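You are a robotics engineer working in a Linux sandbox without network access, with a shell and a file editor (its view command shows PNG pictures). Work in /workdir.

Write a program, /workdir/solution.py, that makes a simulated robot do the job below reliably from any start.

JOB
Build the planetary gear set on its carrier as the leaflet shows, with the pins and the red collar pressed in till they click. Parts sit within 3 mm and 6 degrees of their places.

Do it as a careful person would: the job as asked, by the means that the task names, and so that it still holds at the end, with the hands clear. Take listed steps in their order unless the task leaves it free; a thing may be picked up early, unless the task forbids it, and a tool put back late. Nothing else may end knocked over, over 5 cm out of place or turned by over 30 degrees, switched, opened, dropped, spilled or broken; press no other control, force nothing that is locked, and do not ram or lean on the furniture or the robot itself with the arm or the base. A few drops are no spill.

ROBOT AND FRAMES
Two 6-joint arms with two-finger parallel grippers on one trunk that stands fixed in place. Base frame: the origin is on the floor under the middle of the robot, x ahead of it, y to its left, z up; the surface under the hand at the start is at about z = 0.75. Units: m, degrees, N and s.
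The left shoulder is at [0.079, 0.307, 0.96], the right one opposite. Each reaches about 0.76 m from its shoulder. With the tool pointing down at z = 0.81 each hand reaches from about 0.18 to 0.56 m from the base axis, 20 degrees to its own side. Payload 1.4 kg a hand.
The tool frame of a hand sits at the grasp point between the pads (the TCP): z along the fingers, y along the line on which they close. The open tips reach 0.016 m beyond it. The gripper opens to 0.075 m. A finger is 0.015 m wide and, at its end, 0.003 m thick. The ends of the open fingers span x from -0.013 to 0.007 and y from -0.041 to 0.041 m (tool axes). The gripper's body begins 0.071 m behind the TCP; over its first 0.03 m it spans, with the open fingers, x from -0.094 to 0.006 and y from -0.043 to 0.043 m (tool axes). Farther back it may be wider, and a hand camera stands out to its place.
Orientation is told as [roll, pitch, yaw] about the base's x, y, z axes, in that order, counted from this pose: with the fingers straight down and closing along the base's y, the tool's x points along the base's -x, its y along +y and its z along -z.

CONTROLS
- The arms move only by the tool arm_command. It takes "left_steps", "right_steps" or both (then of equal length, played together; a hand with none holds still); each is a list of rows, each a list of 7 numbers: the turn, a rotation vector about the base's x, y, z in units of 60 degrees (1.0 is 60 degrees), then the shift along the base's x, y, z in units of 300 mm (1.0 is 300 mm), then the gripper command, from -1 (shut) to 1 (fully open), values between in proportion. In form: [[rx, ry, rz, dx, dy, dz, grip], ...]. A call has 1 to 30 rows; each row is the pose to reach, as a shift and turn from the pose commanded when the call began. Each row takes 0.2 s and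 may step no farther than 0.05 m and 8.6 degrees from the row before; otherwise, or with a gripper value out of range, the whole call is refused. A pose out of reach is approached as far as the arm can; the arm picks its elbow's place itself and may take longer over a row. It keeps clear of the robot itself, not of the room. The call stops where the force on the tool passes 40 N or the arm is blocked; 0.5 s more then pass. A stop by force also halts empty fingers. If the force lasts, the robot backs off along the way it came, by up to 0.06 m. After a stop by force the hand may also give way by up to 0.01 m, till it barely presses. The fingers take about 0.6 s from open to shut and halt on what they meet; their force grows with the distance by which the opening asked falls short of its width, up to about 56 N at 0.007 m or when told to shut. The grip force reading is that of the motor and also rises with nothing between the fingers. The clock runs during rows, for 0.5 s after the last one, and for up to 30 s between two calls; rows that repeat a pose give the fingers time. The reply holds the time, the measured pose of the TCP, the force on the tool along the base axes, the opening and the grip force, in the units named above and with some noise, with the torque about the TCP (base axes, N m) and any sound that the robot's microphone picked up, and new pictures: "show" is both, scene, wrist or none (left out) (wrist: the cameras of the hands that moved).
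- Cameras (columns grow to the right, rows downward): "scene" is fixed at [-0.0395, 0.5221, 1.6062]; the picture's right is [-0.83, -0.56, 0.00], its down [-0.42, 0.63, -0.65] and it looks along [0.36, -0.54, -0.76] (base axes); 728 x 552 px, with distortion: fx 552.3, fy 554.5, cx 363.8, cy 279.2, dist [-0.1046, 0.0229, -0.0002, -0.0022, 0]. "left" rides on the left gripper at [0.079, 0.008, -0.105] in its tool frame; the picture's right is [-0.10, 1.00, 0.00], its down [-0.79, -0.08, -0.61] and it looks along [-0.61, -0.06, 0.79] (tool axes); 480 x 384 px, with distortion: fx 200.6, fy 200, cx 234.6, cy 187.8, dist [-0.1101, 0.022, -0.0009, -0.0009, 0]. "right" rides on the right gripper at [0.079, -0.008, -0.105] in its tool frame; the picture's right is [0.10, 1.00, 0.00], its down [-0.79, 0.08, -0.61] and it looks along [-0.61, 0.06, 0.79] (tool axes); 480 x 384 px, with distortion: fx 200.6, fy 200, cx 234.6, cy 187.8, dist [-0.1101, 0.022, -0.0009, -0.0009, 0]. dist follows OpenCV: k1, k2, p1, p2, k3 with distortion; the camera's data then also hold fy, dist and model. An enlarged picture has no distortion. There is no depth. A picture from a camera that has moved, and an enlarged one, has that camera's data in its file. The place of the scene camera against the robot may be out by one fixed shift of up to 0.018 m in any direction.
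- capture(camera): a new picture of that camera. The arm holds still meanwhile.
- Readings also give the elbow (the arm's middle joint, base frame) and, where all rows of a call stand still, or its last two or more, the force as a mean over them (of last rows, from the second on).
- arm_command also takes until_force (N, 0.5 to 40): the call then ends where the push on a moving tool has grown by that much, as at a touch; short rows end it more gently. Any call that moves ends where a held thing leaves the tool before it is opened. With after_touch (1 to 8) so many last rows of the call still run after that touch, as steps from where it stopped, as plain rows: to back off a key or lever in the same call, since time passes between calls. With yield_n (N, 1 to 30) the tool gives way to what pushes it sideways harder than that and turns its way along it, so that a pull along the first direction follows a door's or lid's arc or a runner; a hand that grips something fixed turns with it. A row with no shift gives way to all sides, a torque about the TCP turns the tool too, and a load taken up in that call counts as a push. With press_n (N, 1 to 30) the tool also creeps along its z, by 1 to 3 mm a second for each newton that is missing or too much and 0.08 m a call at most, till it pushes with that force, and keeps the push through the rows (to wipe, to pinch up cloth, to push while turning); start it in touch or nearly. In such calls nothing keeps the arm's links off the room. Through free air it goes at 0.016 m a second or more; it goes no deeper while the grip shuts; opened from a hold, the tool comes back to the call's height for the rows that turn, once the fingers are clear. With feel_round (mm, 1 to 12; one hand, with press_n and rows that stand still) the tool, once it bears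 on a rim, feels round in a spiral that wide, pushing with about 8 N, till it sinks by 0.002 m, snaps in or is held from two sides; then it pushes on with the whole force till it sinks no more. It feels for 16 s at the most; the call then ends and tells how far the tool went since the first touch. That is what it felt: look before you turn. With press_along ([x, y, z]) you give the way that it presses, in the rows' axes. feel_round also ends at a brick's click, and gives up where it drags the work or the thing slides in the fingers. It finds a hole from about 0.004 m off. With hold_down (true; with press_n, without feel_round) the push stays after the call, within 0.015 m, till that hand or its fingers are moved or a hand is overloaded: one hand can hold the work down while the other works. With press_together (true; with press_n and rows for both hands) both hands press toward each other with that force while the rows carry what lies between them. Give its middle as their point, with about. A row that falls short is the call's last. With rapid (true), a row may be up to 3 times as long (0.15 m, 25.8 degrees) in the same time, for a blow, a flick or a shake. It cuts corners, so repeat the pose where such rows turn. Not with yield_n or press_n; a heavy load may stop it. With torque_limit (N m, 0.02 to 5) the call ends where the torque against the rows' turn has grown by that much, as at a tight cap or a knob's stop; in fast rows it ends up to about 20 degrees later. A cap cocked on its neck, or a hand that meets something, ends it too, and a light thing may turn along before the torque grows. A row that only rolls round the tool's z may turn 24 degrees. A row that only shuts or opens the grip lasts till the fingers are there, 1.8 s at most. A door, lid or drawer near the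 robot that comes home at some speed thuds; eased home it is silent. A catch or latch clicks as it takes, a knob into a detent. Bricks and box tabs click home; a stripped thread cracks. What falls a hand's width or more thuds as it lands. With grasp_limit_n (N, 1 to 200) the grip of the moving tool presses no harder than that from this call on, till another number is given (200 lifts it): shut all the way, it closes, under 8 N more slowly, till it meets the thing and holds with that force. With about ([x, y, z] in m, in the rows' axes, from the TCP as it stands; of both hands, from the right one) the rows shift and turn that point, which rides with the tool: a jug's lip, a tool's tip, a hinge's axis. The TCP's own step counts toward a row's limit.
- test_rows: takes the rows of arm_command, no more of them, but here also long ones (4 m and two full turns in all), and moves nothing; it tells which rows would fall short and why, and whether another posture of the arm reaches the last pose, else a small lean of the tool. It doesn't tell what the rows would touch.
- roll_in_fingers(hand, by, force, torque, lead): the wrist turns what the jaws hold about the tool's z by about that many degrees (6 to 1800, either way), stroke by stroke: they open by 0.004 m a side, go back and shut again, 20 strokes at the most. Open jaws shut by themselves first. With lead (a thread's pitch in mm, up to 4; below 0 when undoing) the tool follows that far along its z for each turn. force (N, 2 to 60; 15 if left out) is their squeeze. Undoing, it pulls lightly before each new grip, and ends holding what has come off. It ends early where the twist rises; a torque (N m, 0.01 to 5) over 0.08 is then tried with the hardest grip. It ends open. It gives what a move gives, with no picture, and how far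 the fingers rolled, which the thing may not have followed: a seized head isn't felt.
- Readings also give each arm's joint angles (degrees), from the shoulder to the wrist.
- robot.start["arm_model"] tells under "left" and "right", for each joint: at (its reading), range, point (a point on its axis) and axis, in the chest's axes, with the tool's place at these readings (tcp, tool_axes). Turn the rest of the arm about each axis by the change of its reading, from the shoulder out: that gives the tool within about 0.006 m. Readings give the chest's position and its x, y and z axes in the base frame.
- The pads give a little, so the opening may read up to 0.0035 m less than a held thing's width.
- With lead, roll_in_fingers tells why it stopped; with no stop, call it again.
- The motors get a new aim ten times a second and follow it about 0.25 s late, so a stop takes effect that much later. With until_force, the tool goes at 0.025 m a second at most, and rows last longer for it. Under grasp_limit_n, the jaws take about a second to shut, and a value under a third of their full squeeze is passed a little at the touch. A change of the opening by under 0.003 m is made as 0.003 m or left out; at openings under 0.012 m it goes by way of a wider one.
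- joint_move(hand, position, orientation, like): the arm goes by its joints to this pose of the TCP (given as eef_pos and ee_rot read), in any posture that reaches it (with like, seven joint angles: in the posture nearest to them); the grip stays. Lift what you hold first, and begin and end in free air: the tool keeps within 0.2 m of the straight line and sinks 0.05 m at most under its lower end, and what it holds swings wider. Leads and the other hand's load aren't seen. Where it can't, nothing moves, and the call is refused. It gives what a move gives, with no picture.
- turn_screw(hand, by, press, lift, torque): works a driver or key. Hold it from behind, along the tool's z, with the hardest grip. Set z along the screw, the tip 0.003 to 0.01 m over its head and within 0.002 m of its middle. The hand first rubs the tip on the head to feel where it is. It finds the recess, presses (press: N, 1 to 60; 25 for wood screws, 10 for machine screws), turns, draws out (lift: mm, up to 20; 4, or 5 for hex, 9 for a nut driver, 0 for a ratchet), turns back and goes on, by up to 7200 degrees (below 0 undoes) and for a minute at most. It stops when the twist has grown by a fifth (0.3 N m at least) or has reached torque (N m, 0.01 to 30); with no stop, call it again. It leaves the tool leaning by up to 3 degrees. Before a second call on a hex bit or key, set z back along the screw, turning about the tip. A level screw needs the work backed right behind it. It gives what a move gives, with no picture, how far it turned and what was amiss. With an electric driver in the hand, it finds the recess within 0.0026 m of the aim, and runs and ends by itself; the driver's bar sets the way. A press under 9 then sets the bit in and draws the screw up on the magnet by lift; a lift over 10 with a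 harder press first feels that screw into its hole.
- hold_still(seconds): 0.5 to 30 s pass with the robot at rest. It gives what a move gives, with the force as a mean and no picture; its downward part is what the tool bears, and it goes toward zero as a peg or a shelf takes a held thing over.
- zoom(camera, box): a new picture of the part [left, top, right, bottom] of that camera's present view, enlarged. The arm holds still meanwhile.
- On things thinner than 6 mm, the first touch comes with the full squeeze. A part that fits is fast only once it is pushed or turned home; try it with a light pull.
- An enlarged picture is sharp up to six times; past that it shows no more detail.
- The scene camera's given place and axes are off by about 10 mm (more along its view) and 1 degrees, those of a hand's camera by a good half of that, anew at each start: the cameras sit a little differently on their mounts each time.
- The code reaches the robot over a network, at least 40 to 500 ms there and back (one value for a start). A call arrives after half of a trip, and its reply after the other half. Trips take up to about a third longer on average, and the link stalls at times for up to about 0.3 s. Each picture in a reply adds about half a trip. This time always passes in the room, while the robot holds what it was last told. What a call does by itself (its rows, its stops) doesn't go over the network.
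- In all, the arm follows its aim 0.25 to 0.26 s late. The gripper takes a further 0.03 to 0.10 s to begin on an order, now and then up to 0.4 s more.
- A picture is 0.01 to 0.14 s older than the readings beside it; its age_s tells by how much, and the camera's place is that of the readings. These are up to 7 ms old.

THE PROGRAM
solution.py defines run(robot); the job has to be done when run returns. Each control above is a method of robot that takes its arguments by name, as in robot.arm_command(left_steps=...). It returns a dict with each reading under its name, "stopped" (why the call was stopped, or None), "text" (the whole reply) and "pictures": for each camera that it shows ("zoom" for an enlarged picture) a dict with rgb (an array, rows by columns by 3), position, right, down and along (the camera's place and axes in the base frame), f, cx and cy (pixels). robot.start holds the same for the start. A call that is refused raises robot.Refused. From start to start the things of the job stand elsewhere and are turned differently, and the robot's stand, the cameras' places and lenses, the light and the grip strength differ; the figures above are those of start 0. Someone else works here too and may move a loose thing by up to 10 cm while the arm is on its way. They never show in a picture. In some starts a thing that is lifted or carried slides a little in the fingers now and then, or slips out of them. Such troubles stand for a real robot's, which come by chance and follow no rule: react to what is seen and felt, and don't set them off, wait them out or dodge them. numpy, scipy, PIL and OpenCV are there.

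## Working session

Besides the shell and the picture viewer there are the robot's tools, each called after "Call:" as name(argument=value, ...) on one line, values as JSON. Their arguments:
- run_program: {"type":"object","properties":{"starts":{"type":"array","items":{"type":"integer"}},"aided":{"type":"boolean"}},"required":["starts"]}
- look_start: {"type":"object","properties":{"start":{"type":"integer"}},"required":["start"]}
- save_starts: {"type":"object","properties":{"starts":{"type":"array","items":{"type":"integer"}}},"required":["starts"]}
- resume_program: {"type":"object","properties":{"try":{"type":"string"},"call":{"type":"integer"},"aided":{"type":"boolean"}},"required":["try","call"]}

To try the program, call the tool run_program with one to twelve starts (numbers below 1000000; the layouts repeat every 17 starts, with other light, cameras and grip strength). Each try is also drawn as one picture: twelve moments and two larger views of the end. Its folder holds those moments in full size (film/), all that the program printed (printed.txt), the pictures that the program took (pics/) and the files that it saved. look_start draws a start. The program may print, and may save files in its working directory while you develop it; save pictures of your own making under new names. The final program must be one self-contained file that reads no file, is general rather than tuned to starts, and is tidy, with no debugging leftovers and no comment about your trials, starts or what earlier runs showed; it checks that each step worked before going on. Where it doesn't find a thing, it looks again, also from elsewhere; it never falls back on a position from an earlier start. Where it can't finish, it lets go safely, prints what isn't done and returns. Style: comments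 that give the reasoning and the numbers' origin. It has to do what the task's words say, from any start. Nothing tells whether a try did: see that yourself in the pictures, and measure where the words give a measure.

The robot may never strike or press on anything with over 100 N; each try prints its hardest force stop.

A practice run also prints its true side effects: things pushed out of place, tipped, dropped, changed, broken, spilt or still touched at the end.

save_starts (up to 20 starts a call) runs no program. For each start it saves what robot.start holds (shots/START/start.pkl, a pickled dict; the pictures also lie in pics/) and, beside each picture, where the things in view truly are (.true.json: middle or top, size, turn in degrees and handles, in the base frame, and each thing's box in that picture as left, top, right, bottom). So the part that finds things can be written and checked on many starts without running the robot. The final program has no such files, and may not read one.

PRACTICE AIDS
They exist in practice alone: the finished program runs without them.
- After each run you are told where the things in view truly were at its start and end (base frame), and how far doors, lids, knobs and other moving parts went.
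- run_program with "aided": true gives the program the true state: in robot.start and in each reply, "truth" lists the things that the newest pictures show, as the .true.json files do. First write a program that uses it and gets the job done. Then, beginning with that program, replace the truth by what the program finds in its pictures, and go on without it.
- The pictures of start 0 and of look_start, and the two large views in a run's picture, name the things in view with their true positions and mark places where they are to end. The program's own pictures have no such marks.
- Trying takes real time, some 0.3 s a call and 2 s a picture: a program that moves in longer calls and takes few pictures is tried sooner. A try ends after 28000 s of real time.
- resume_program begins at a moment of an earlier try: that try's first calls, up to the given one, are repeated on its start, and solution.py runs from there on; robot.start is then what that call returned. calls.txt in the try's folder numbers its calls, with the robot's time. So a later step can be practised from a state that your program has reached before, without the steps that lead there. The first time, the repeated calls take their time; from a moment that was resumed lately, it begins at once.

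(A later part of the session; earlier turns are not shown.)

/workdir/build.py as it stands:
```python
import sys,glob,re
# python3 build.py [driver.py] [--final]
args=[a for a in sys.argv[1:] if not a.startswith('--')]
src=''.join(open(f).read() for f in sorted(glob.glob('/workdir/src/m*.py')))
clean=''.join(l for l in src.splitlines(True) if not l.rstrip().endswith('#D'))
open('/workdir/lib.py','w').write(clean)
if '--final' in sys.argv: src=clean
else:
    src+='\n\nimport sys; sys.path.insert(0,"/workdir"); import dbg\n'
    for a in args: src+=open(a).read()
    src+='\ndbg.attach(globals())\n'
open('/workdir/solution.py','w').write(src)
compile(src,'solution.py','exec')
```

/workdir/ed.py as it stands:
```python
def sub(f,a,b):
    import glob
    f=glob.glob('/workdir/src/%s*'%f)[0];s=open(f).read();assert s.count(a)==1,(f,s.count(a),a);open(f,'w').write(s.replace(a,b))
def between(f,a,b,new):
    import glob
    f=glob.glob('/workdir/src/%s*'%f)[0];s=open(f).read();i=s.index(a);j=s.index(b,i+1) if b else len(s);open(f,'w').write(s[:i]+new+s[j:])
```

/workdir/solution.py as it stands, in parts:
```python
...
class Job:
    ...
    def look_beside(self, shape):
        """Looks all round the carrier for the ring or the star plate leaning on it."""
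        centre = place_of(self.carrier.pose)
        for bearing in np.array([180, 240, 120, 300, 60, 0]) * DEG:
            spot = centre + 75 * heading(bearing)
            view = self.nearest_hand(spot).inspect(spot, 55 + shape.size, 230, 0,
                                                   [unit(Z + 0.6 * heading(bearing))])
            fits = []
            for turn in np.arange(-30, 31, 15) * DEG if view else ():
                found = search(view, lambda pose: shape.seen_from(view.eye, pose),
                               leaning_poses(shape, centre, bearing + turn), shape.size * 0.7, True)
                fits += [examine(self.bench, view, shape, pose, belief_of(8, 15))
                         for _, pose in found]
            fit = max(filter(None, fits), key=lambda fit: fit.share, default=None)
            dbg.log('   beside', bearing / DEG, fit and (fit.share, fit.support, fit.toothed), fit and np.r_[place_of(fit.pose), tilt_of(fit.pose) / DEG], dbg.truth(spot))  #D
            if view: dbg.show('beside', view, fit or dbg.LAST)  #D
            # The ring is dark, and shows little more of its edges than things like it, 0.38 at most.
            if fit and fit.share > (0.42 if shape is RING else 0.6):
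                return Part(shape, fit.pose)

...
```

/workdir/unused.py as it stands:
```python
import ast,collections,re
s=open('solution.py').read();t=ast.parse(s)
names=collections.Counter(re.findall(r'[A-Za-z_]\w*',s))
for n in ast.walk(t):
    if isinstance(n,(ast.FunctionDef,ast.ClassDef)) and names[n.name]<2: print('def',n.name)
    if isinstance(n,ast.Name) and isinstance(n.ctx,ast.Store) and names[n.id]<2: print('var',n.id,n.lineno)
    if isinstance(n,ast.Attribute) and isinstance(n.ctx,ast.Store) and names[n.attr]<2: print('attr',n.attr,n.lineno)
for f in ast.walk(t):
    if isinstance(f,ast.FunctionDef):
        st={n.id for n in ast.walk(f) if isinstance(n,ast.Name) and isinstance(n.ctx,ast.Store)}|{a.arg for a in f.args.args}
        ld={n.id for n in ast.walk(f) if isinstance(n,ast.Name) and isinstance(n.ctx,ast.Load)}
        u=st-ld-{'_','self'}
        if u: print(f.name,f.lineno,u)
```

Call:
run_program(starts=[191,197,202,206], aided=true)

```text
start 191: the program ran to its end; ended at 2483 s after 1200 calls; force stops 0; side effects: none; picture: runs/048_start191/film.png
truly, at the start (base frame, m): needle thrust bearing middle [0.345, 0.012, 0.764], turned -89.0 degrees; centre gear middle [0.348, -0.1, 0.761], turned 60.0 degrees; planet pinion middle [0.667, 0.331, 0.76], turned 4.0 degrees; planet pinion middle [0.497, 0.392, 0.76], turned -19.0 degrees; planet pinion middle [0.515, 0.179, 0.76], turned -156.0 degrees; planet pinion middle [0.506, 0.242, 0.76], turned 31.0 degrees; ring gear middle [0.482, -0.155, 0.76], turned 2.0 degrees; star plate middle [0.355, 0.106, 0.764], turned -45.0 degrees; pinion pin middle [0.546, 0.327, 0.756], turned -6.0 degrees; pinion pin middle [0.441, 0.196, 0.756], turned 169.0 degrees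; pinion pin middle [0.315, 0.24, 0.756], turned 144.0 degrees; pinion pin middle [0.503, 0.45, 0.756], turned 104.0 degrees; lock collar middle [0.37, -0.207, 0.756], turned -96.0 degrees; planet carrier middle [0.51, 0.07, 0.786], turned -90.0 degrees; bore plug middle [0.36, 0.504, 0.76], turned -90.0 degrees; bore plug middle [0.36, 0.556, 0.76], turned -90.0 degrees
truly, at the end (base frame, m): needle thrust bearing middle [0.51, 0.07, 0.784], turned 40.0 degrees; centre gear middle [0.51, 0.07, 0.797], turned 69.0 degrees; planet pinion middle [0.51, 0.035, 0.792], turned -93.0 degrees; planet pinion middle [0.475, 0.07, 0.792], turned -31.0 degrees; planet pinion middle [0.545, 0.07, 0.792], turned -152.0 degrees; planet pinion middle [0.51, 0.105, 0.792], turned -62.0 degrees; ring gear middle [0.51, 0.07, 0.792], turned 9.0 degrees; star plate middle [0.51, 0.07, 0.804], turned -90.0 degrees; pinion pin middle [0.51, 0.105, 0.792], turned 167.0 degrees; pinion pin middle [0.475, 0.07, 0.792], turned 73.0 degrees; pinion pin middle [0.545, 0.07, 0.792], turned 40.0 degrees; pinion pin middle [0.51, 0.035, 0.792], turned 85.0 degrees; lock collar middle [0.51, 0.07, 0.814], turned -57.0 degrees; bore plug middle [0.36, 0.504, 0.76], turned -90.0 degrees; bore plug middle [0.36, 0.556, 0.76], turned -90.0 degrees; bore plug middle [0.36, 0.608, 0.76], turned -90.0 degrees
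The gear set is built.

start 197: the program ran to its end; ended at 2360 s after 1177 calls; force stops 0; side effects: none; picture: runs/048_start197/film.png
truly, at the start (base frame, m): needle thrust bearing middle [0.305, -0.088, 0.764], turned -90.0 degrees; centre gear middle [0.262, -0.231, 0.761], turned 138.0 degrees; planet pinion middle [0.526, 0.227, 0.76], turned 90.0 degrees; planet pinion middle [0.432, 0.198, 0.76], turned -92.0 degrees; planet pinion middle [0.451, -0.172, 0.76], turned -66.0 degrees; planet pinion middle [0.492, 0.308, 0.76], turned -169.0 degrees; ring gear middle [0.371, -0.284, 0.76], turned -93.0 degrees; star plate middle [0.305, 0.006, 0.764], turned -45.0 degrees; pinion pin middle [0.436, 0.333, 0.756], turned -138.0 degrees; pinion pin middle [0.25, 0.117, 0.756], turned 10.0 degrees; pinion pin middle [0.369, 0.188, 0.756], turned 77.0 degrees; pinion pin middle [0.271, 0.201, 0.756], turned -172.0 degrees; lock collar middle [0.278, -0.151, 0.756], turned 125.0 degrees; planet carrier middle [0.46, -0.03, 0.786], turned -90.0 degrees; bore plug middle [0.31, 0.404, 0.76], turned -90.0 degrees; bore plug middle [0.31, 0.456, 0.76], turned -90.0 degrees
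truly, at the end (base frame, m): needle thrust bearing middle [0.46, -0.031, 0.784], turned -61.0 degrees; centre gear middle [0.46, -0.03, 0.797], turned 137.0 degrees; planet pinion middle [0.46, 0.004, 0.792], turned -4.0 degrees; planet pinion middle [0.495, -0.031, 0.792], turned -95.0 degrees; planet pinion middle [0.46, -0.065, 0.792], turned -4.0 degrees; planet pinion middle [0.425, -0.031, 0.792], turned 176.0 degrees; ring gear middle [0.461, -0.03, 0.792], turned -118.0 degrees; star plate middle [0.46, -0.03, 0.804], turned 0.0 degrees; pinion pin middle [0.425, -0.03, 0.792], turned 55.0 degrees; pinion pin middle [0.495, -0.03, 0.792], turned -89.0 degrees; pinion pin middle [0.46, -0.065, 0.792], turned -15.0 degrees; pinion pin middle [0.46, 0.005, 0.792], turned 60.0 degrees; lock collar middle [0.46, -0.03, 0.814], turned 155.0 degrees; bore plug middle [0.31, 0.404, 0.76], turned -90.0 degrees; bore plug middle [0.31, 0.456, 0.76], turned -90.0 degrees; bore plug middle [0.31, 0.508, 0.76], turned -90.0 degrees
The gear set is built.

start 202: the program ran to its end; ended at 2473 s after 1128 calls; force stops 0; side effects: none; picture: runs/048_start202/film.png
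truly, at the start (base frame, m): needle thrust bearing middle [0.355, 0.012, 0.764], turned -90.0 degrees; centre gear middle [0.371, -0.179, 0.761], turned -34.0 degrees; planet pinion middle [0.571, 0.355, 0.76], turned -93.0 degrees; planet pinion middle [0.483, 0.351, 0.76], turned 6.0 degrees; planet pinion middle [0.532, 0.221, 0.76], turned -108.0 degrees; planet pinion middle [0.308, 0.406, 0.76], turned 0.0 degrees; ring gear middle [0.521, -0.163, 0.76], turned 88.0 degrees; star plate middle [0.355, 0.106, 0.764], turned -45.0 degrees; pinion pin middle [0.422, 0.372, 0.756], turned -52.0 degrees; pinion pin middle [0.338, 0.287, 0.756], turned 131.0 degrees; pinion pin middle [0.509, 0.286, 0.756], turned -79.0 degrees; pinion pin middle [0.439, -0.034, 0.756], turned -50.0 degrees; lock collar middle [0.425, -0.244, 0.756], turned -93.0 degrees; bore plug middle [0.36, 0.504, 0.76], turned -90.0 degrees; bore plug middle [0.36, 0.556, 0.76], turned -90.0 degrees; bore plug middle [0.36, 0.608, 0.76], turned -90.0 degrees
truly, at the end (base frame, m): needle thrust bearing middle [0.511, 0.07, 0.784], turned -13.0 degrees; centre gear middle [0.511, 0.07, 0.797], turned -44.0 degrees; planet pinion middle [0.545, 0.071, 0.792], turned -86.0 degrees; planet pinion middle [0.475, 0.069, 0.792], turned 5.0 degrees; planet pinion middle [0.509, 0.105, 0.792], turned -176.0 degrees; planet pinion middle [0.512, 0.035, 0.792], turned -147.0 degrees; ring gear middle [0.511, 0.07, 0.792], turned 84.0 degrees; star plate middle [0.511, 0.07, 0.804], turned -88.0 degrees; pinion pin middle [0.509, 0.105, 0.792], turned 121.0 degrees; pinion pin middle [0.512, 0.035, 0.792], turned 118.0 degrees; pinion pin middle [0.475, 0.069, 0.792], turned 13.0 degrees; pinion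 pin middle [0.545, 0.071, 0.792], turned -41.0 degrees; lock collar middle [0.51, 0.07, 0.814], turned -50.0 degrees; bore plug middle [0.36, 0.504, 0.76], turned -90.0 degrees; bore plug middle [0.36, 0.556, 0.76], turned -90.0 degrees; bore plug middle [0.36, 0.608, 0.76], turned -90.0 degrees
The gear set is built.

start 206: the program ran to its end; ended at 2201 s after 1115 calls; force stops 0; side effects: none; picture: runs/048_start206/film.png
truly, at the start (base frame, m): needle thrust bearing middle [0.305, -0.138, 0.764], turned -90.0 degrees; centre gear middle [0.273, -0.297, 0.761], turned 166.0 degrees; planet pinion middle [0.261, 0.188, 0.76], turned -136.0 degrees; planet pinion middle [0.442, 0.167, 0.76], turned -75.0 degrees; planet pinion middle [0.526, 0.183, 0.76], turned -105.0 degrees; planet pinion middle [0.514, 0.064, 0.76], turned -178.0 degrees; ring gear middle [0.443, -0.306, 0.76], turned -23.0 degrees; star plate middle [0.305, -0.044, 0.764], turned -45.0 degrees; pinion pin middle [0.403, 0.028, 0.756], turned -136.0 degrees; pinion pin middle [0.394, -0.137, 0.756], turned 13.0 degrees; pinion pin middle [0.396, 0.077, 0.756], turned -47.0 degrees; pinion pin middle [0.466, 0.062, 0.756], turned 90.0 degrees; lock collar middle [0.298, -0.401, 0.756], turned -169.0 degrees; planet carrier middle [0.46, -0.08, 0.786], turned -90.0 degrees; bore plug middle [0.31, 0.354, 0.76], turned -90.0 degrees; leaflet middle [0.681, -0.167, 0.883], turned -91.0 degrees
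truly, at the end (base frame, m): needle thrust bearing middle [0.46, -0.08, 0.784], turned -47.0 degrees; centre gear middle [0.459, -0.079, 0.797], turned 104.0 degrees; planet pinion middle [0.494, -0.08, 0.792], turned 158.0 degrees; planet pinion middle [0.46, -0.045, 0.792], turned -142.0 degrees; planet pinion middle [0.425, -0.08, 0.792], turned -79.0 degrees; planet pinion middle [0.46, -0.115, 0.792], turned -107.0 degrees; ring gear middle [0.461, -0.08, 0.792], turned -60.0 degrees; star plate middle [0.459, -0.08, 0.804], turned 0.0 degrees; pinion pin middle [0.46, -0.045, 0.792], turned -172.0 degrees; pinion pin middle [0.46, -0.115, 0.792], turned 16.0 degrees; pinion pin middle [0.495, -0.08, 0.792], turned -84.0 degrees; pinion pin middle [0.425, -0.08, 0.792], turned 77.0 degrees; lock collar middle [0.46, -0.08, 0.814], turned -94.0 degrees; bore plug middle [0.31, 0.406, 0.76], turned -90.0 degrees; bore plug middle [0.31, 0.458, 0.76], turned -90.0 degrees; bore plug middle [0.31, 0.354, 0.76], turned -90.0 degrees
The gear set is built.
```

```bash
cd /workdir; rm -f drop; cat > e50.py <<'EOF'
from ed import *
sub('m9',"# The ring is dark, and shows little more of its edges than things like it, 0.38 at most.","# The dark ring shows few of its edges; things like it show 0.38 at most.")
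EOF
python3 e50.py; cp -r src src_bak10; python3 build.py --final; python3 unused.py | grep -v -E "_edges|press_in|goals_for"; awk 'length>100 {print FNR": "$0}' solution.py; grep -n -i -E "dbg|#D|truth" solution.py; cp solution.py final_c.py; md5sum solution.py
```

```text
ad622538ba7b7f499c63d98813868c44  solution.py
```

Call:
run_program(starts=[216,217,219,221,222,224,226,228,230,235])

```text
start 216: the program ran to its end; ended at 1928 s after 1028 calls; force stops 0; side effects: none; picture: runs/049_start216/film.png
truly, at the start (base frame, m): needle thrust bearing middle [0.355, -0.038, 0.764], turned -90.0 degrees; centre gear middle [0.322, -0.188, 0.761], turned 62.0 degrees; planet pinion middle [0.296, 0.208, 0.76], turned 137.0 degrees; planet pinion middle [0.506, 0.221, 0.76], turned 164.0 degrees; planet pinion middle [0.733, 0.185, 0.76], turned -52.0 degrees; planet pinion middle [0.304, 0.386, 0.76], turned 177.0 degrees; ring gear middle [0.441, -0.217, 0.76], turned -93.0 degrees; star plate middle [0.355, 0.056, 0.764], turned -45.0 degrees; pinion pin middle [0.441, 0.32, 0.756], turned -48.0 degrees; pinion pin middle [0.4, 0.39, 0.756], turned 57.0 degrees; pinion pin middle [0.314, 0.15, 0.756], turned 111.0 degrees; pinion pin middle [0.319, 0.339, 0.756], turned -155.0 degrees; lock collar middle [0.554, -0.122, 0.756], turned -135.0 degrees; planet carrier middle [0.51, 0.02, 0.786], turned -90.0 degrees; bore plug middle [0.36, 0.454, 0.76], turned -90.0 degrees; bore plug middle [0.36, 0.506, 0.76], turned -90.0 degrees
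truly, at the end (base frame, m): needle thrust bearing middle [0.509, 0.02, 0.784], turned -59.0 degrees; centre gear middle [0.51, 0.02, 0.797], turned 88.0 degrees; planet pinion middle [0.51, -0.015, 0.792], turned 180.0 degrees; planet pinion middle [0.475, 0.02, 0.792], turned -179.0 degrees; planet pinion middle [0.545, 0.02, 0.792], turned -28.0 degrees; planet pinion middle [0.51, 0.055, 0.792], turned 35.0 degrees; ring gear middle [0.509, 0.02, 0.792], turned -81.0 degrees; star plate middle [0.509, 0.02, 0.804], turned -90.0 degrees; pinion pin middle [0.51, 0.055, 0.792], turned 56.0 degrees; pinion pin middle [0.545, 0.02, 0.793], turned 75.0 degrees; pinion pin middle [0.475, 0.019, 0.792], turned 79.0 degrees; pinion pin middle [0.51, -0.015, 0.792], turned 56.0 degrees; lock collar middle [0.51, 0.02, 0.814], turned -109.0 degrees; bore plug middle [0.36, 0.454, 0.76], turned -90.0 degrees; bore plug middle [0.36, 0.506, 0.76], turned -90.0 degrees; bore plug middle [0.36, 0.558, 0.76], turned -90.0 degrees
The gear set is built.

start 217: the program ran to its end; ended at 2185 s after 1007 calls; force stops 0; side effects: none; picture: runs/049_start217/film.png
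truly, at the start (base frame, m): needle thrust bearing middle [0.304, -0.048, 0.764], turned -86.0 degrees; centre gear middle [0.289, -0.229, 0.761], turned -78.0 degrees; planet pinion middle [0.386, 0.366, 0.76], turned 65.0 degrees; planet pinion middle [0.259, 0.327, 0.76], turned -87.0 degrees; planet pinion middle [0.45, 0.165, 0.76], turned 80.0 degrees; planet pinion middle [0.265, 0.265, 0.76], turned 178.0 degrees; ring gear middle [0.485, -0.223, 0.76], turned -159.0 degrees; star plate middle [0.305, 0.056, 0.764], turned -45.0 degrees; pinion pin middle [0.247, 0.165, 0.756], turned -65.0 degrees; pinion pin middle [0.525, 0.224, 0.756], turned -95.0 degrees; pinion pin middle [0.472, 0.309, 0.756], turned 45.0 degrees; pinion pin middle [0.548, 0.183, 0.756], turned 176.0 degrees; lock collar middle [0.52, -0.089, 0.756], turned 104.0 degrees; planet carrier middle [0.46, 0.02, 0.786], turned -90.0 degrees; bore plug middle [0.31, 0.454, 0.76], turned -90.0 degrees; bore plug middle [0.31, 0.506, 0.76], turned -90.0 degrees
truly, at the end (base frame, m): needle thrust bearing middle [0.46, 0.02, 0.784], turned -24.0 degrees; centre gear middle [0.46, 0.02, 0.797], turned -66.0 degrees; planet pinion middle [0.46, 0.055, 0.792], turned -31.0 degrees; planet pinion middle [0.495, 0.02, 0.792], turned -121.0 degrees; planet pinion middle [0.425, 0.02, 0.792], turned 87.0 degrees; planet pinion middle [0.46, -0.015, 0.792], turned 87.0 degrees; ring gear middle [0.459, 0.02, 0.792], turned 171.0 degrees; star plate middle [0.46, 0.019, 0.804], turned -90.0 degrees; pinion pin middle [0.46, -0.015, 0.792], turned -163.0 degrees; pinion pin middle [0.425, 0.02, 0.792], turned 84.0 degrees; pinion pin middle [0.46, 0.055, 0.792], turned 38.0 degrees; pinion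 pin middle [0.495, 0.02, 0.792], turned 101.0 degrees; lock collar middle [0.46, 0.02, 0.814], turned 108.0 degrees; bore plug middle [0.31, 0.454, 0.76], turned -90.0 degrees; bore plug middle [0.31, 0.506, 0.76], turned -90.0 degrees; bore plug middle [0.31, 0.558, 0.76], turned -90.0 degrees
The gear set is built.

start 219: the program ran to its end; ended at 1706 s after 979 calls; force stops 0; side effects: none; picture: runs/049_start219/film.png
truly, at the start (base frame, m): needle thrust bearing middle [0.355, 0.012, 0.764], turned -90.0 degrees; centre gear middle [0.371, -0.179, 0.761], turned -34.0 degrees; planet pinion middle [0.571, 0.355, 0.76], turned -93.0 degrees; planet pinion middle [0.483, 0.351, 0.76], turned 6.0 degrees; planet pinion middle [0.532, 0.221, 0.76], turned -108.0 degrees; planet pinion middle [0.308, 0.406, 0.76], turned 0.0 degrees; ring gear middle [0.521, -0.163, 0.76], turned 88.0 degrees; star plate middle [0.355, 0.106, 0.764], turned -45.0 degrees; pinion pin middle [0.422, 0.372, 0.756], turned -52.0 degrees; pinion pin middle [0.338, 0.287, 0.756], turned 131.0 degrees; pinion pin middle [0.509, 0.286, 0.756], turned -79.0 degrees; pinion pin middle [0.439, -0.034, 0.756], turned -50.0 degrees; lock collar middle [0.425, -0.244, 0.756], turned -93.0 degrees; bore plug middle [0.36, 0.504, 0.76], turned -90.0 degrees; bore plug middle [0.36, 0.556, 0.76], turned -90.0 degrees; bore plug middle [0.36, 0.608, 0.76], turned -90.0 degrees
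truly, at the end (base frame, m): needle thrust bearing middle [0.51, 0.07, 0.784], turned -63.0 degrees; centre gear middle [0.51, 0.07, 0.797], turned 46.0 degrees; planet pinion middle [0.545, 0.07, 0.792], turned -93.0 degrees; planet pinion middle [0.475, 0.07, 0.792], turned 1.0 degrees; planet pinion middle [0.51, 0.105, 0.792], turned -180.0 degrees; planet pinion middle [0.51, 0.035, 0.792], turned -152.0 degrees; ring gear middle [0.51, 0.07, 0.792], turned 108.0 degrees; star plate middle [0.51, 0.07, 0.804], turned -90.0 degrees; pinion pin middle [0.51, 0.105, 0.792], turned 110.0 degrees; pinion pin middle [0.51, 0.035, 0.792], turned 36.0 degrees; pinion pin middle [0.475, 0.07, 0.792], turned 63.0 degrees; pinion pin middle [0.545, 0.07, 0.792], turned -114.0 degrees; lock collar middle [0.51, 0.07, 0.814], turned -74.0 degrees; bore plug middle [0.36, 0.504, 0.76], turned -90.0 degrees; bore plug middle [0.36, 0.556, 0.76], turned -90.0 degrees; bore plug middle [0.36, 0.608, 0.76], turned -90.0 degrees
The gear set is built.

start 221: the program ran to its end; ended at 2645 s after 1286 calls; force stops 0; side effects: none; picture: runs/049_start221/film.png
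truly, at the start (base frame, m): needle thrust bearing middle [0.265, -0.146, 0.764], turned -87.0 degrees; centre gear middle [0.274, -0.222, 0.761], turned -169.0 degrees; planet pinion middle [0.48, -0.207, 0.76], turned 23.0 degrees; planet pinion middle [0.237, 0.289, 0.76], turned -148.0 degrees; planet pinion middle [0.362, 0.046, 0.76], turned -115.0 degrees; planet pinion middle [0.427, 0.078, 0.76], turned 78.0 degrees; ring gear middle [0.375, -0.367, 0.76], turned -45.0 degrees; star plate middle [0.255, -0.044, 0.764], turned -45.0 degrees; pinion pin middle [0.483, 0.216, 0.756], turned -58.0 degrees; pinion pin middle [0.543, 0.215, 0.756], turned -12.0 degrees; pinion pin middle [0.467, 0.307, 0.756], turned 168.0 degrees; pinion pin middle [0.191, -0.232, 0.756], turned -40.0 degrees; lock collar middle [0.204, -0.386, 0.756], turned 17.0 degrees; retaining bar middle [0.335, 0.435, 0.764], turned -90.0 degrees; bore plug middle [0.26, 0.406, 0.76], turned -90.0 degrees; bore plug middle [0.26, 0.458, 0.76], turned -90.0 degrees
truly, at the end (base frame, m): needle thrust bearing middle [0.409, -0.08, 0.784], turned -101.0 degrees; centre gear middle [0.409, -0.08, 0.797], turned -154.0 degrees; planet pinion middle [0.411, -0.115, 0.792], turned -59.0 degrees; planet pinion middle [0.444, -0.079, 0.792], turned 60.0 degrees; planet pinion middle [0.375, -0.082, 0.792], turned -178.0 degrees; planet pinion middle [0.408, -0.045, 0.792], turned 31.0 degrees; ring gear middle [0.409, -0.081, 0.792], turned 29.0 degrees; star plate middle [0.41, -0.08, 0.804], turned -88.0 degrees; pinion pin middle [0.375, -0.082, 0.792], turned 30.0 degrees; pinion pin middle [0.408, -0.045, 0.792], turned 29.0 degrees; pinion pin middle [0.444, -0.079, 0.792], turned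 18.0 degrees; pinion pin middle [0.411, -0.115, 0.792], turned 178.0 degrees; lock collar middle [0.41, -0.08, 0.814], turned 75.0 degrees; bore plug middle [0.26, 0.406, 0.76], turned -90.0 degrees; retaining bar middle [0.335, 0.435, 0.764], turned -90.0 degrees; bore plug middle [0.26, 0.458, 0.76], turned -90.0 degrees
The gear set is built.

start 222: the program ran to its end; ended at 1851 s after 986 calls; force stops 0; side effects: none; picture: runs/049_start222/film.png
truly, at the start (base frame, m): needle thrust bearing middle [0.305, -0.088, 0.764], turned -90.0 degrees; centre gear middle [0.261, -0.297, 0.761], turned -122.0 degrees; planet pinion middle [0.415, 0.178, 0.76], turned -129.0 degrees; planet pinion middle [0.263, 0.158, 0.76], turned 96.0 degrees; planet pinion middle [0.563, -0.144, 0.76], turned 84.0 degrees; planet pinion middle [0.445, 0.292, 0.76], turned 93.0 degrees; ring gear middle [0.425, -0.255, 0.76], turned -23.0 degrees; star plate middle [0.305, 0.006, 0.764], turned -45.0 degrees; pinion pin middle [0.465, 0.18, 0.756], turned 103.0 degrees; pinion pin middle [0.53, 0.213, 0.756], turned -56.0 degrees; pinion pin middle [0.496, 0.362, 0.756], turned 61.0 degrees; pinion pin middle [0.441, 0.227, 0.756], turned 174.0 degrees; lock collar middle [0.302, -0.227, 0.756], turned 151.0 degrees; bore plug middle [0.31, 0.456, 0.76], turned -90.0 degrees; bore plug middle [0.31, 0.404, 0.76], turned -90.0 degrees; bore plug middle [0.31, 0.508, 0.76], turned -90.0 degrees
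truly, at the end (base frame, m): needle thrust bearing middle [0.46, -0.03, 0.784], turned -58.0 degrees; centre gear middle [0.46, -0.03, 0.797], turned -112.0 degrees; planet pinion middle [0.425, -0.03, 0.792], turned -123.0 degrees; planet pinion middle [0.495, -0.03, 0.792], turned 27.0 degrees; planet pinion middle [0.46, -0.065, 0.792], turned 176.0 degrees; planet pinion middle [0.46, 0.004, 0.792], turned 0.0 degrees; ring gear middle [0.46, -0.031, 0.792], turned 8.0 degrees; star plate middle [0.46, -0.031, 0.804], turned -90.0 degrees; pinion pin middle [0.425, -0.03, 0.792], turned 96.0 degrees; pinion pin middle [0.46, -0.065, 0.792], turned 145.0 degrees; pinion pin middle [0.46, 0.005, 0.792], turned 16.0 degrees; lock collar middle [0.46, -0.03, 0.814], turned 139.0 degrees; bore plug middle [0.31, 0.404, 0.76], turned -90.0 degrees; bore plug middle [0.31, 0.456, 0.76], turned -90.0 degrees; bore plug middle [0.31, 0.508, 0.76], turned -90.0 degrees; retaining bar middle [0.385, 0.485, 0.764], turned -90.0 degrees
The gear set is built.

start 224: the program ran to its end; ended at 1877 s after 1077 calls; force stops 0; side effects: none; picture: runs/049_start224/film.png
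truly, at the start (base frame, m): needle thrust bearing middle [0.455, -0.038, 0.764], turned -90.0 degrees; centre gear middle [0.482, -0.24, 0.761], turned 109.0 degrees; planet pinion middle [0.482, -0.145, 0.76], turned -86.0 degrees; planet pinion middle [0.564, 0.153, 0.76], turned -134.0 degrees; planet pinion middle [0.592, 0.412, 0.76], turned 5.0 degrees; planet pinion middle [0.761, 0.317, 0.76], turned 169.0 degrees; ring gear middle [0.639, -0.211, 0.76], turned -6.0 degrees; star plate middle [0.455, 0.056, 0.764], turned -45.0 degrees; pinion pin middle [0.399, 0.218, 0.756], turned -161.0 degrees; pinion pin middle [0.588, 0.29, 0.756], turned 32.0 degrees; pinion pin middle [0.54, -0.123, 0.756], turned -137.0 degrees; pinion pin middle [0.471, 0.394, 0.756], turned 89.0 degrees; lock collar middle [0.507, -0.311, 0.756], turned 117.0 degrees; bore plug middle [0.46, 0.454, 0.76], turned -90.0 degrees; bore plug middle [0.46, 0.506, 0.76], turned -90.0 degrees; bore plug middle [0.46, 0.558, 0.76], turned -90.0 degrees
truly, at the end (base frame, m): needle thrust bearing middle [0.611, 0.021, 0.784], turned -145.0 degrees; centre gear middle [0.61, 0.021, 0.797], turned 130.0 degrees; planet pinion middle [0.61, -0.015, 0.792], turned -55.0 degrees; planet pinion middle [0.576, 0.021, 0.792], turned -144.0 degrees; planet pinion middle [0.61, 0.055, 0.792], turned -54.0 degrees; planet pinion middle [0.645, 0.02, 0.792], turned 156.0 degrees; ring gear middle [0.61, 0.021, 0.792], turned -8.0 degrees; star plate middle [0.611, 0.02, 0.804], turned -91.0 degrees; pinion pin middle [0.646, 0.02, 0.792], turned -66.0 degrees; pinion pin middle [0.611, 0.055, 0.792], turned 75.0 degrees; pinion pin middle [0.61, -0.015, 0.792], turned 116.0 degrees; pinion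 pin middle [0.576, 0.021, 0.792], turned 41.0 degrees; lock collar middle [0.61, 0.021, 0.814], turned -138.0 degrees; bore plug middle [0.46, 0.454, 0.76], turned -90.0 degrees; bore plug middle [0.46, 0.506, 0.76], turned -90.0 degrees; bore plug middle [0.46, 0.558, 0.76], turned -90.0 degrees
The gear set is built.

start 226: the program ran to its end; ended at 2508 s after 1253 calls; force stops 0; side effects: none; picture: runs/049_start226/film.png
truly, at the start (base frame, m): needle thrust bearing middle [0.415, 0.005, 0.764], turned -87.0 degrees; centre gear middle [0.412, -0.209, 0.761], turned -42.0 degrees; planet pinion middle [0.572, 0.335, 0.76], turned -104.0 degrees; planet pinion middle [0.561, 0.23, 0.76], turned -80.0 degrees; planet pinion middle [0.502, 0.289, 0.76], turned 112.0 degrees; planet pinion middle [0.38, 0.264, 0.76], turned 17.0 degrees; ring gear middle [0.555, -0.201, 0.76], turned -145.0 degrees; star plate middle [0.405, 0.106, 0.764], turned -45.0 degrees; pinion pin middle [0.767, 0.297, 0.756], turned 158.0 degrees; pinion pin middle [0.555, 0.462, 0.756], turned -51.0 degrees; pinion pin middle [0.47, 0.367, 0.756], turned 133.0 degrees; pinion pin middle [0.354, 0.351, 0.756], turned -177.0 degrees; lock collar middle [0.485, -0.068, 0.756], turned 123.0 degrees; bore plug middle [0.41, 0.504, 0.76], turned -90.0 degrees; bore plug middle [0.41, 0.556, 0.76], turned -90.0 degrees; bore plug middle [0.41, 0.608, 0.76], turned -90.0 degrees
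truly, at the end (base frame, m): needle thrust bearing middle [0.559, 0.07, 0.784], turned -59.0 degrees; centre gear middle [0.56, 0.07, 0.797], turned -23.0 degrees; planet pinion middle [0.525, 0.07, 0.792], turned -122.0 degrees; planet pinion middle [0.595, 0.07, 0.792], turned -58.0 degrees; planet pinion middle [0.56, 0.105, 0.792], turned 28.0 degrees; planet pinion middle [0.56, 0.035, 0.792], turned -58.0 degrees; ring gear middle [0.561, 0.071, 0.792], turned -136.0 degrees; star plate middle [0.56, 0.07, 0.804], turned -90.0 degrees; pinion pin middle [0.56, 0.105, 0.792], turned 107.0 degrees; pinion pin middle [0.595, 0.07, 0.792], turned 72.0 degrees; pinion pin middle [0.56, 0.035, 0.792], turned 153.0 degrees; pinion pin middle [0.525, 0.07, 0.792], turned 113.0 degrees; lock collar middle [0.56, 0.07, 0.814], turned 178.0 degrees; bore plug middle [0.41, 0.504, 0.76], turned -90.0 degrees; bore plug middle [0.41, 0.556, 0.76], turned -90.0 degrees; retaining bar middle [0.485, 0.585, 0.764], turned -90.0 degrees
The gear set is built.

start 228: the program ran to its end; ended at 2120 s after 1127 calls; force stops 0; side effects: none; picture: runs/049_start228/film.png
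truly, at the start (base frame, m): needle thrust bearing middle [0.405, -0.138, 0.764], turned -90.0 degrees; centre gear middle [0.377, -0.295, 0.761], turned -125.0 degrees; planet pinion middle [0.515, 0.201, 0.76], turned 67.0 degrees; planet pinion middle [0.523, 0.303, 0.76], turned 59.0 degrees; planet pinion middle [0.629, 0.149, 0.76], turned -63.0 degrees; planet pinion middle [0.369, 0.25, 0.76], turned -108.0 degrees; ring gear middle [0.619, -0.387, 0.76], turned -176.0 degrees; star plate middle [0.405, -0.044, 0.764], turned -45.0 degrees; pinion pin middle [0.386, 0.152, 0.756], turned -123.0 degrees; pinion pin middle [0.64, -0.178, 0.756], turned 0.0 degrees; pinion pin middle [0.364, 0.084, 0.756], turned -171.0 degrees; pinion pin middle [0.44, -0.266, 0.756], turned 66.0 degrees; lock collar middle [0.566, -0.224, 0.756], turned 35.0 degrees; planet carrier middle [0.56, -0.08, 0.786], turned -90.0 degrees; bore plug middle [0.41, 0.354, 0.76], turned -90.0 degrees
truly, at the end (base frame, m): needle thrust bearing middle [0.56, -0.08, 0.784], turned -117.0 degrees; centre gear middle [0.56, -0.08, 0.797], turned -93.0 degrees; planet pinion middle [0.561, -0.045, 0.792], turned 35.0 degrees; planet pinion middle [0.525, -0.08, 0.792], turned 64.0 degrees; planet pinion middle [0.56, -0.115, 0.792], turned -26.0 degrees; planet pinion middle [0.595, -0.08, 0.792], turned -147.0 degrees; ring gear middle [0.56, -0.08, 0.792], turned -161.0 degrees; star plate middle [0.56, -0.08, 0.804], turned 0.0 degrees; pinion pin middle [0.561, -0.045, 0.792], turned -125.0 degrees; pinion pin middle [0.56, -0.115, 0.792], turned -55.0 degrees; pinion pin middle [0.595, -0.08, 0.792], turned -110.0 degrees; pinion pin middle [0.525, -0.08, 0.792], turned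 77.0 degrees; lock collar middle [0.56, -0.08, 0.814], turned 38.0 degrees; bore plug middle [0.41, 0.406, 0.76], turned -90.0 degrees; bore plug middle [0.41, 0.458, 0.76], turned -90.0 degrees; bore plug middle [0.41, 0.354, 0.76], turned -90.0 degrees
The gear set is built.

start 230: the program ran to its end; ended at 1774 s after 1004 calls; force stops 0; side effects: none; picture: runs/049_start230/film.png
truly, at the start (base frame, m): needle thrust bearing middle [0.394, -0.147, 0.764], turned -95.0 degrees; centre gear middle [0.444, -0.313, 0.761], turned 164.0 degrees; planet pinion middle [0.51, 0.016, 0.76], turned 98.0 degrees; planet pinion middle [0.364, 0.073, 0.76], turned -1.0 degrees; planet pinion middle [0.362, 0.276, 0.76], turned 34.0 degrees; planet pinion middle [0.571, 0.059, 0.76], turned 35.0 degrees; ring gear middle [0.574, -0.348, 0.76], turned -93.0 degrees; star plate middle [0.405, -0.044, 0.764], turned -45.0 degrees; pinion pin middle [0.742, 0.137, 0.756], turned -46.0 degrees; pinion pin middle [0.591, 0.19, 0.756], turned 164.0 degrees; pinion pin middle [0.357, 0.168, 0.756], turned 119.0 degrees; pinion pin middle [0.395, -0.219, 0.756], turned 86.0 degrees; lock collar middle [0.595, -0.208, 0.756], turned -170.0 degrees; bore plug middle [0.41, 0.406, 0.76], turned -90.0 degrees; bore plug middle [0.41, 0.458, 0.76], turned -90.0 degrees; bore plug middle [0.41, 0.354, 0.76], turned -90.0 degrees
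truly, at the end (base frame, m): needle thrust bearing middle [0.56, -0.08, 0.784], turned -128.0 degrees; centre gear middle [0.56, -0.08, 0.797], turned -159.0 degrees; planet pinion middle [0.56, -0.115, 0.792], turned 180.0 degrees; planet pinion middle [0.525, -0.08, 0.792], turned 1.0 degrees; planet pinion middle [0.56, -0.045, 0.792], turned 34.0 degrees; planet pinion middle [0.594, -0.08, 0.792], turned 3.0 degrees; ring gear middle [0.559, -0.08, 0.792], turned -90.0 degrees; star plate middle [0.56, -0.08, 0.804], turned 1.0 degrees; pinion pin middle [0.56, -0.045, 0.792], turned 62.0 degrees; pinion pin middle [0.525, -0.08, 0.792], turned 57.0 degrees; pinion pin middle [0.56, -0.115, 0.792], turned 52.0 degrees; pinion pin middle [0.595, -0.08, 0.792], turned 48.0 degrees; lock collar middle [0.56, -0.08, 0.814], turned -161.0 degrees; bore plug middle [0.41, 0.406, 0.76], turned -90.0 degrees; bore plug middle [0.41, 0.458, 0.76], turned -90.0 degrees; bore plug middle [0.41, 0.354, 0.76], turned -90.0 degrees
The gear set is built.

start 235: the program ran to its end; ended at 1919 s after 1084 calls; force stops 0; side effects: none; picture: runs/049_start235/film.png
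truly, at the start (base frame, m): needle thrust bearing middle [0.242, -0.089, 0.763], turned -89.0 degrees; centre gear middle [0.29, -0.175, 0.761], turned 52.0 degrees; planet pinion middle [0.456, 0.26, 0.76], turned -123.0 degrees; planet pinion middle [0.35, 0.212, 0.76], turned 154.0 degrees; planet pinion middle [0.385, 0.098, 0.76], turned -3.0 degrees; planet pinion middle [0.198, 0.141, 0.76], turned 6.0 degrees; ring gear middle [0.322, -0.326, 0.76], turned 123.0 degrees; star plate middle [0.255, 0.006, 0.764], turned -45.0 degrees; pinion pin middle [0.255, 0.101, 0.76], turned 90.0 degrees; pinion pin middle [0.498, 0.192, 0.756], turned -74.0 degrees; pinion pin middle [0.463, 0.129, 0.756], turned 79.0 degrees; pinion pin middle [0.255, 0.299, 0.756], turned -133.0 degrees; lock collar middle [0.408, -0.192, 0.756], turned -116.0 degrees; planet carrier middle [0.41, -0.03, 0.786], turned -90.0 degrees; leaflet middle [0.639, -0.042, 0.883], turned -87.0 degrees; bore plug middle [0.26, 0.404, 0.76], turned -90.0 degrees
truly, at the end (base frame, m): needle thrust bearing middle [0.41, -0.03, 0.784], turned 30.0 degrees; centre gear middle [0.41, -0.03, 0.797], turned -2.0 degrees; planet pinion middle [0.375, -0.029, 0.792], turned -120.0 degrees; planet pinion middle [0.445, -0.03, 0.792], turned -180.0 degrees; planet pinion middle [0.41, 0.005, 0.792], turned -57.0 degrees; planet pinion middle [0.409, -0.065, 0.792], turned -61.0 degrees; ring gear middle [0.409, -0.03, 0.792], turned 171.0 degrees; star plate middle [0.41, -0.03, 0.804], turned -90.0 degrees; pinion pin middle [0.41, -0.065, 0.792], turned 0.0 degrees; pinion pin middle [0.375, -0.029, 0.792], turned -81.0 degrees; pinion pin middle [0.41, 0.005, 0.792], turned 30.0 degrees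; pinion pin middle [0.445, -0.03, 0.792], turned 83.0 degrees; lock collar middle [0.41, -0.03, 0.814], turned -93.0 degrees; bore plug middle [0.26, 0.404, 0.76], turned -90.0 degrees; bore plug middle [0.26, 0.456, 0.76], turned -90.0 degrees; retaining bar middle [0.335, 0.485, 0.764], turned -90.0 degrees
The gear set is built.
```

```bash
cd /workdir && md5sum solution.py final_c.py && ls runs | tail -15 && ls runs/049_start222 && ls runs/049_start222/film && ls runs/049_start222/pics | tail -8 && for s in 216 217 219 221 222 224 226 228 230 235; do echo "== $s"; cat runs/049_start$s/printed.txt | tail -5; wc -l runs/049_start$s/calls.txt; done
```

```text
ad622538ba7b7f499c63d98813868c44  solution.py
ad622538ba7b7f499c63d98813868c44  final_c.py
047_start199
048_start191
048_start197
048_start202
048_start206
049_start216
049_start217
049_start219
049_start221
049_start222
049_start224
049_start226
049_start228
049_start230
049_start235
calls.txt
film
film.png
pics
printed.txt
solution.py
00_0s.png
01_50s.png
02_94s.png
03_172s.png
04_309s.png
05_431s.png
06_677s.png
07_877s.png
08_1080s.png
09_1334s.png
10_1558s.png
11_1851s.png
986_zoom.json
986_zoom.png
987_zoom.json
987_zoom.png
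991_zoom.json
991_zoom.png
995_zoom.json
995_zoom.png
== 216
The gear set is built.
1028 runs/049_start216/calls.txt
== 217
The gear set is built.
1007 runs/049_start217/calls.txt
== 219
The gear set is built.
979 runs/049_start219/calls.txt
== 221
The gear set is built.
1286 runs/049_start221/calls.txt
== 222
The gear set is built.
986 runs/049_start222/calls.txt
== 224
The gear set is built.
1077 runs/049_start224/calls.txt
== 226
The gear set is built.
1253 runs/049_start226/calls.txt
== 228
The gear set is built.
1127 runs/049_start228/calls.txt
== 230
The gear set is built.
1004 runs/049_start230/calls.txt
== 235
The gear set is built.
1084 runs/049_start235/calls.txt
```

```bash
cd /workdir && cat fm.py; head -30 runs/049_start221/calls.txt | cut -c1-200
```

```text
import sys,glob,json
from PIL import Image, ImageDraw
run,a,b,step=sys.argv[1],int(sys.argv[2]),int(sys.argv[3]),int(sys.argv[4])
fs=sorted(glob.glob(f'runs/{run}/pics/*_zoom.png'),key=lambda f:int(f.split('/')[-1].split('_')[0]))
print(len(fs),fs[-1])
fs=[f for f in fs if a<=int(f.split('/')[-1].split('_')[0])<=b][::step][:24]
W,H=250,200
M=Image.new('RGB',(W*6,H*((len(fs)+5)//6)))
for i,f in enumerate(fs):
    im=Image.open(f).convert('RGB').resize((W,H));d=ImageDraw.Draw(im)
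    d.text((4,4),f.split('/')[-1][:-9],fill='yellow');M.paste(im,(i%6*W,i//6*H))
M.save('v/a.png')
1 3.1 s arm_command
2 7.9 s arm_command
3 8.2 s zoom
4 13.7 s arm_command
5 13.9 s zoom
6 17.4 s arm_command
7 17.7 s zoom
8 22.2 s arm_command
9 22.4 s zoom
10 25.1 s arm_command
11 25.3 s zoom
12 27.8 s arm_command
13 28.1 s zoom
14 30.6 s arm_command
15 30.8 s zoom
16 33.5 s arm_command
17 33.8 s zoom
18 37.0 s arm_command
19 37.4 s zoom
20 42.5 s arm_command
21 42.7 s zoom
22 48.3 s arm_command
23 48.5 s zoom
24 51.0 s arm_command
25 51.2 s zoom
26 55.3 s arm_command
27 60.1 s arm_command
28 60.3 s zoom
29 64.6 s arm_command
30 64.9 s zoom
```

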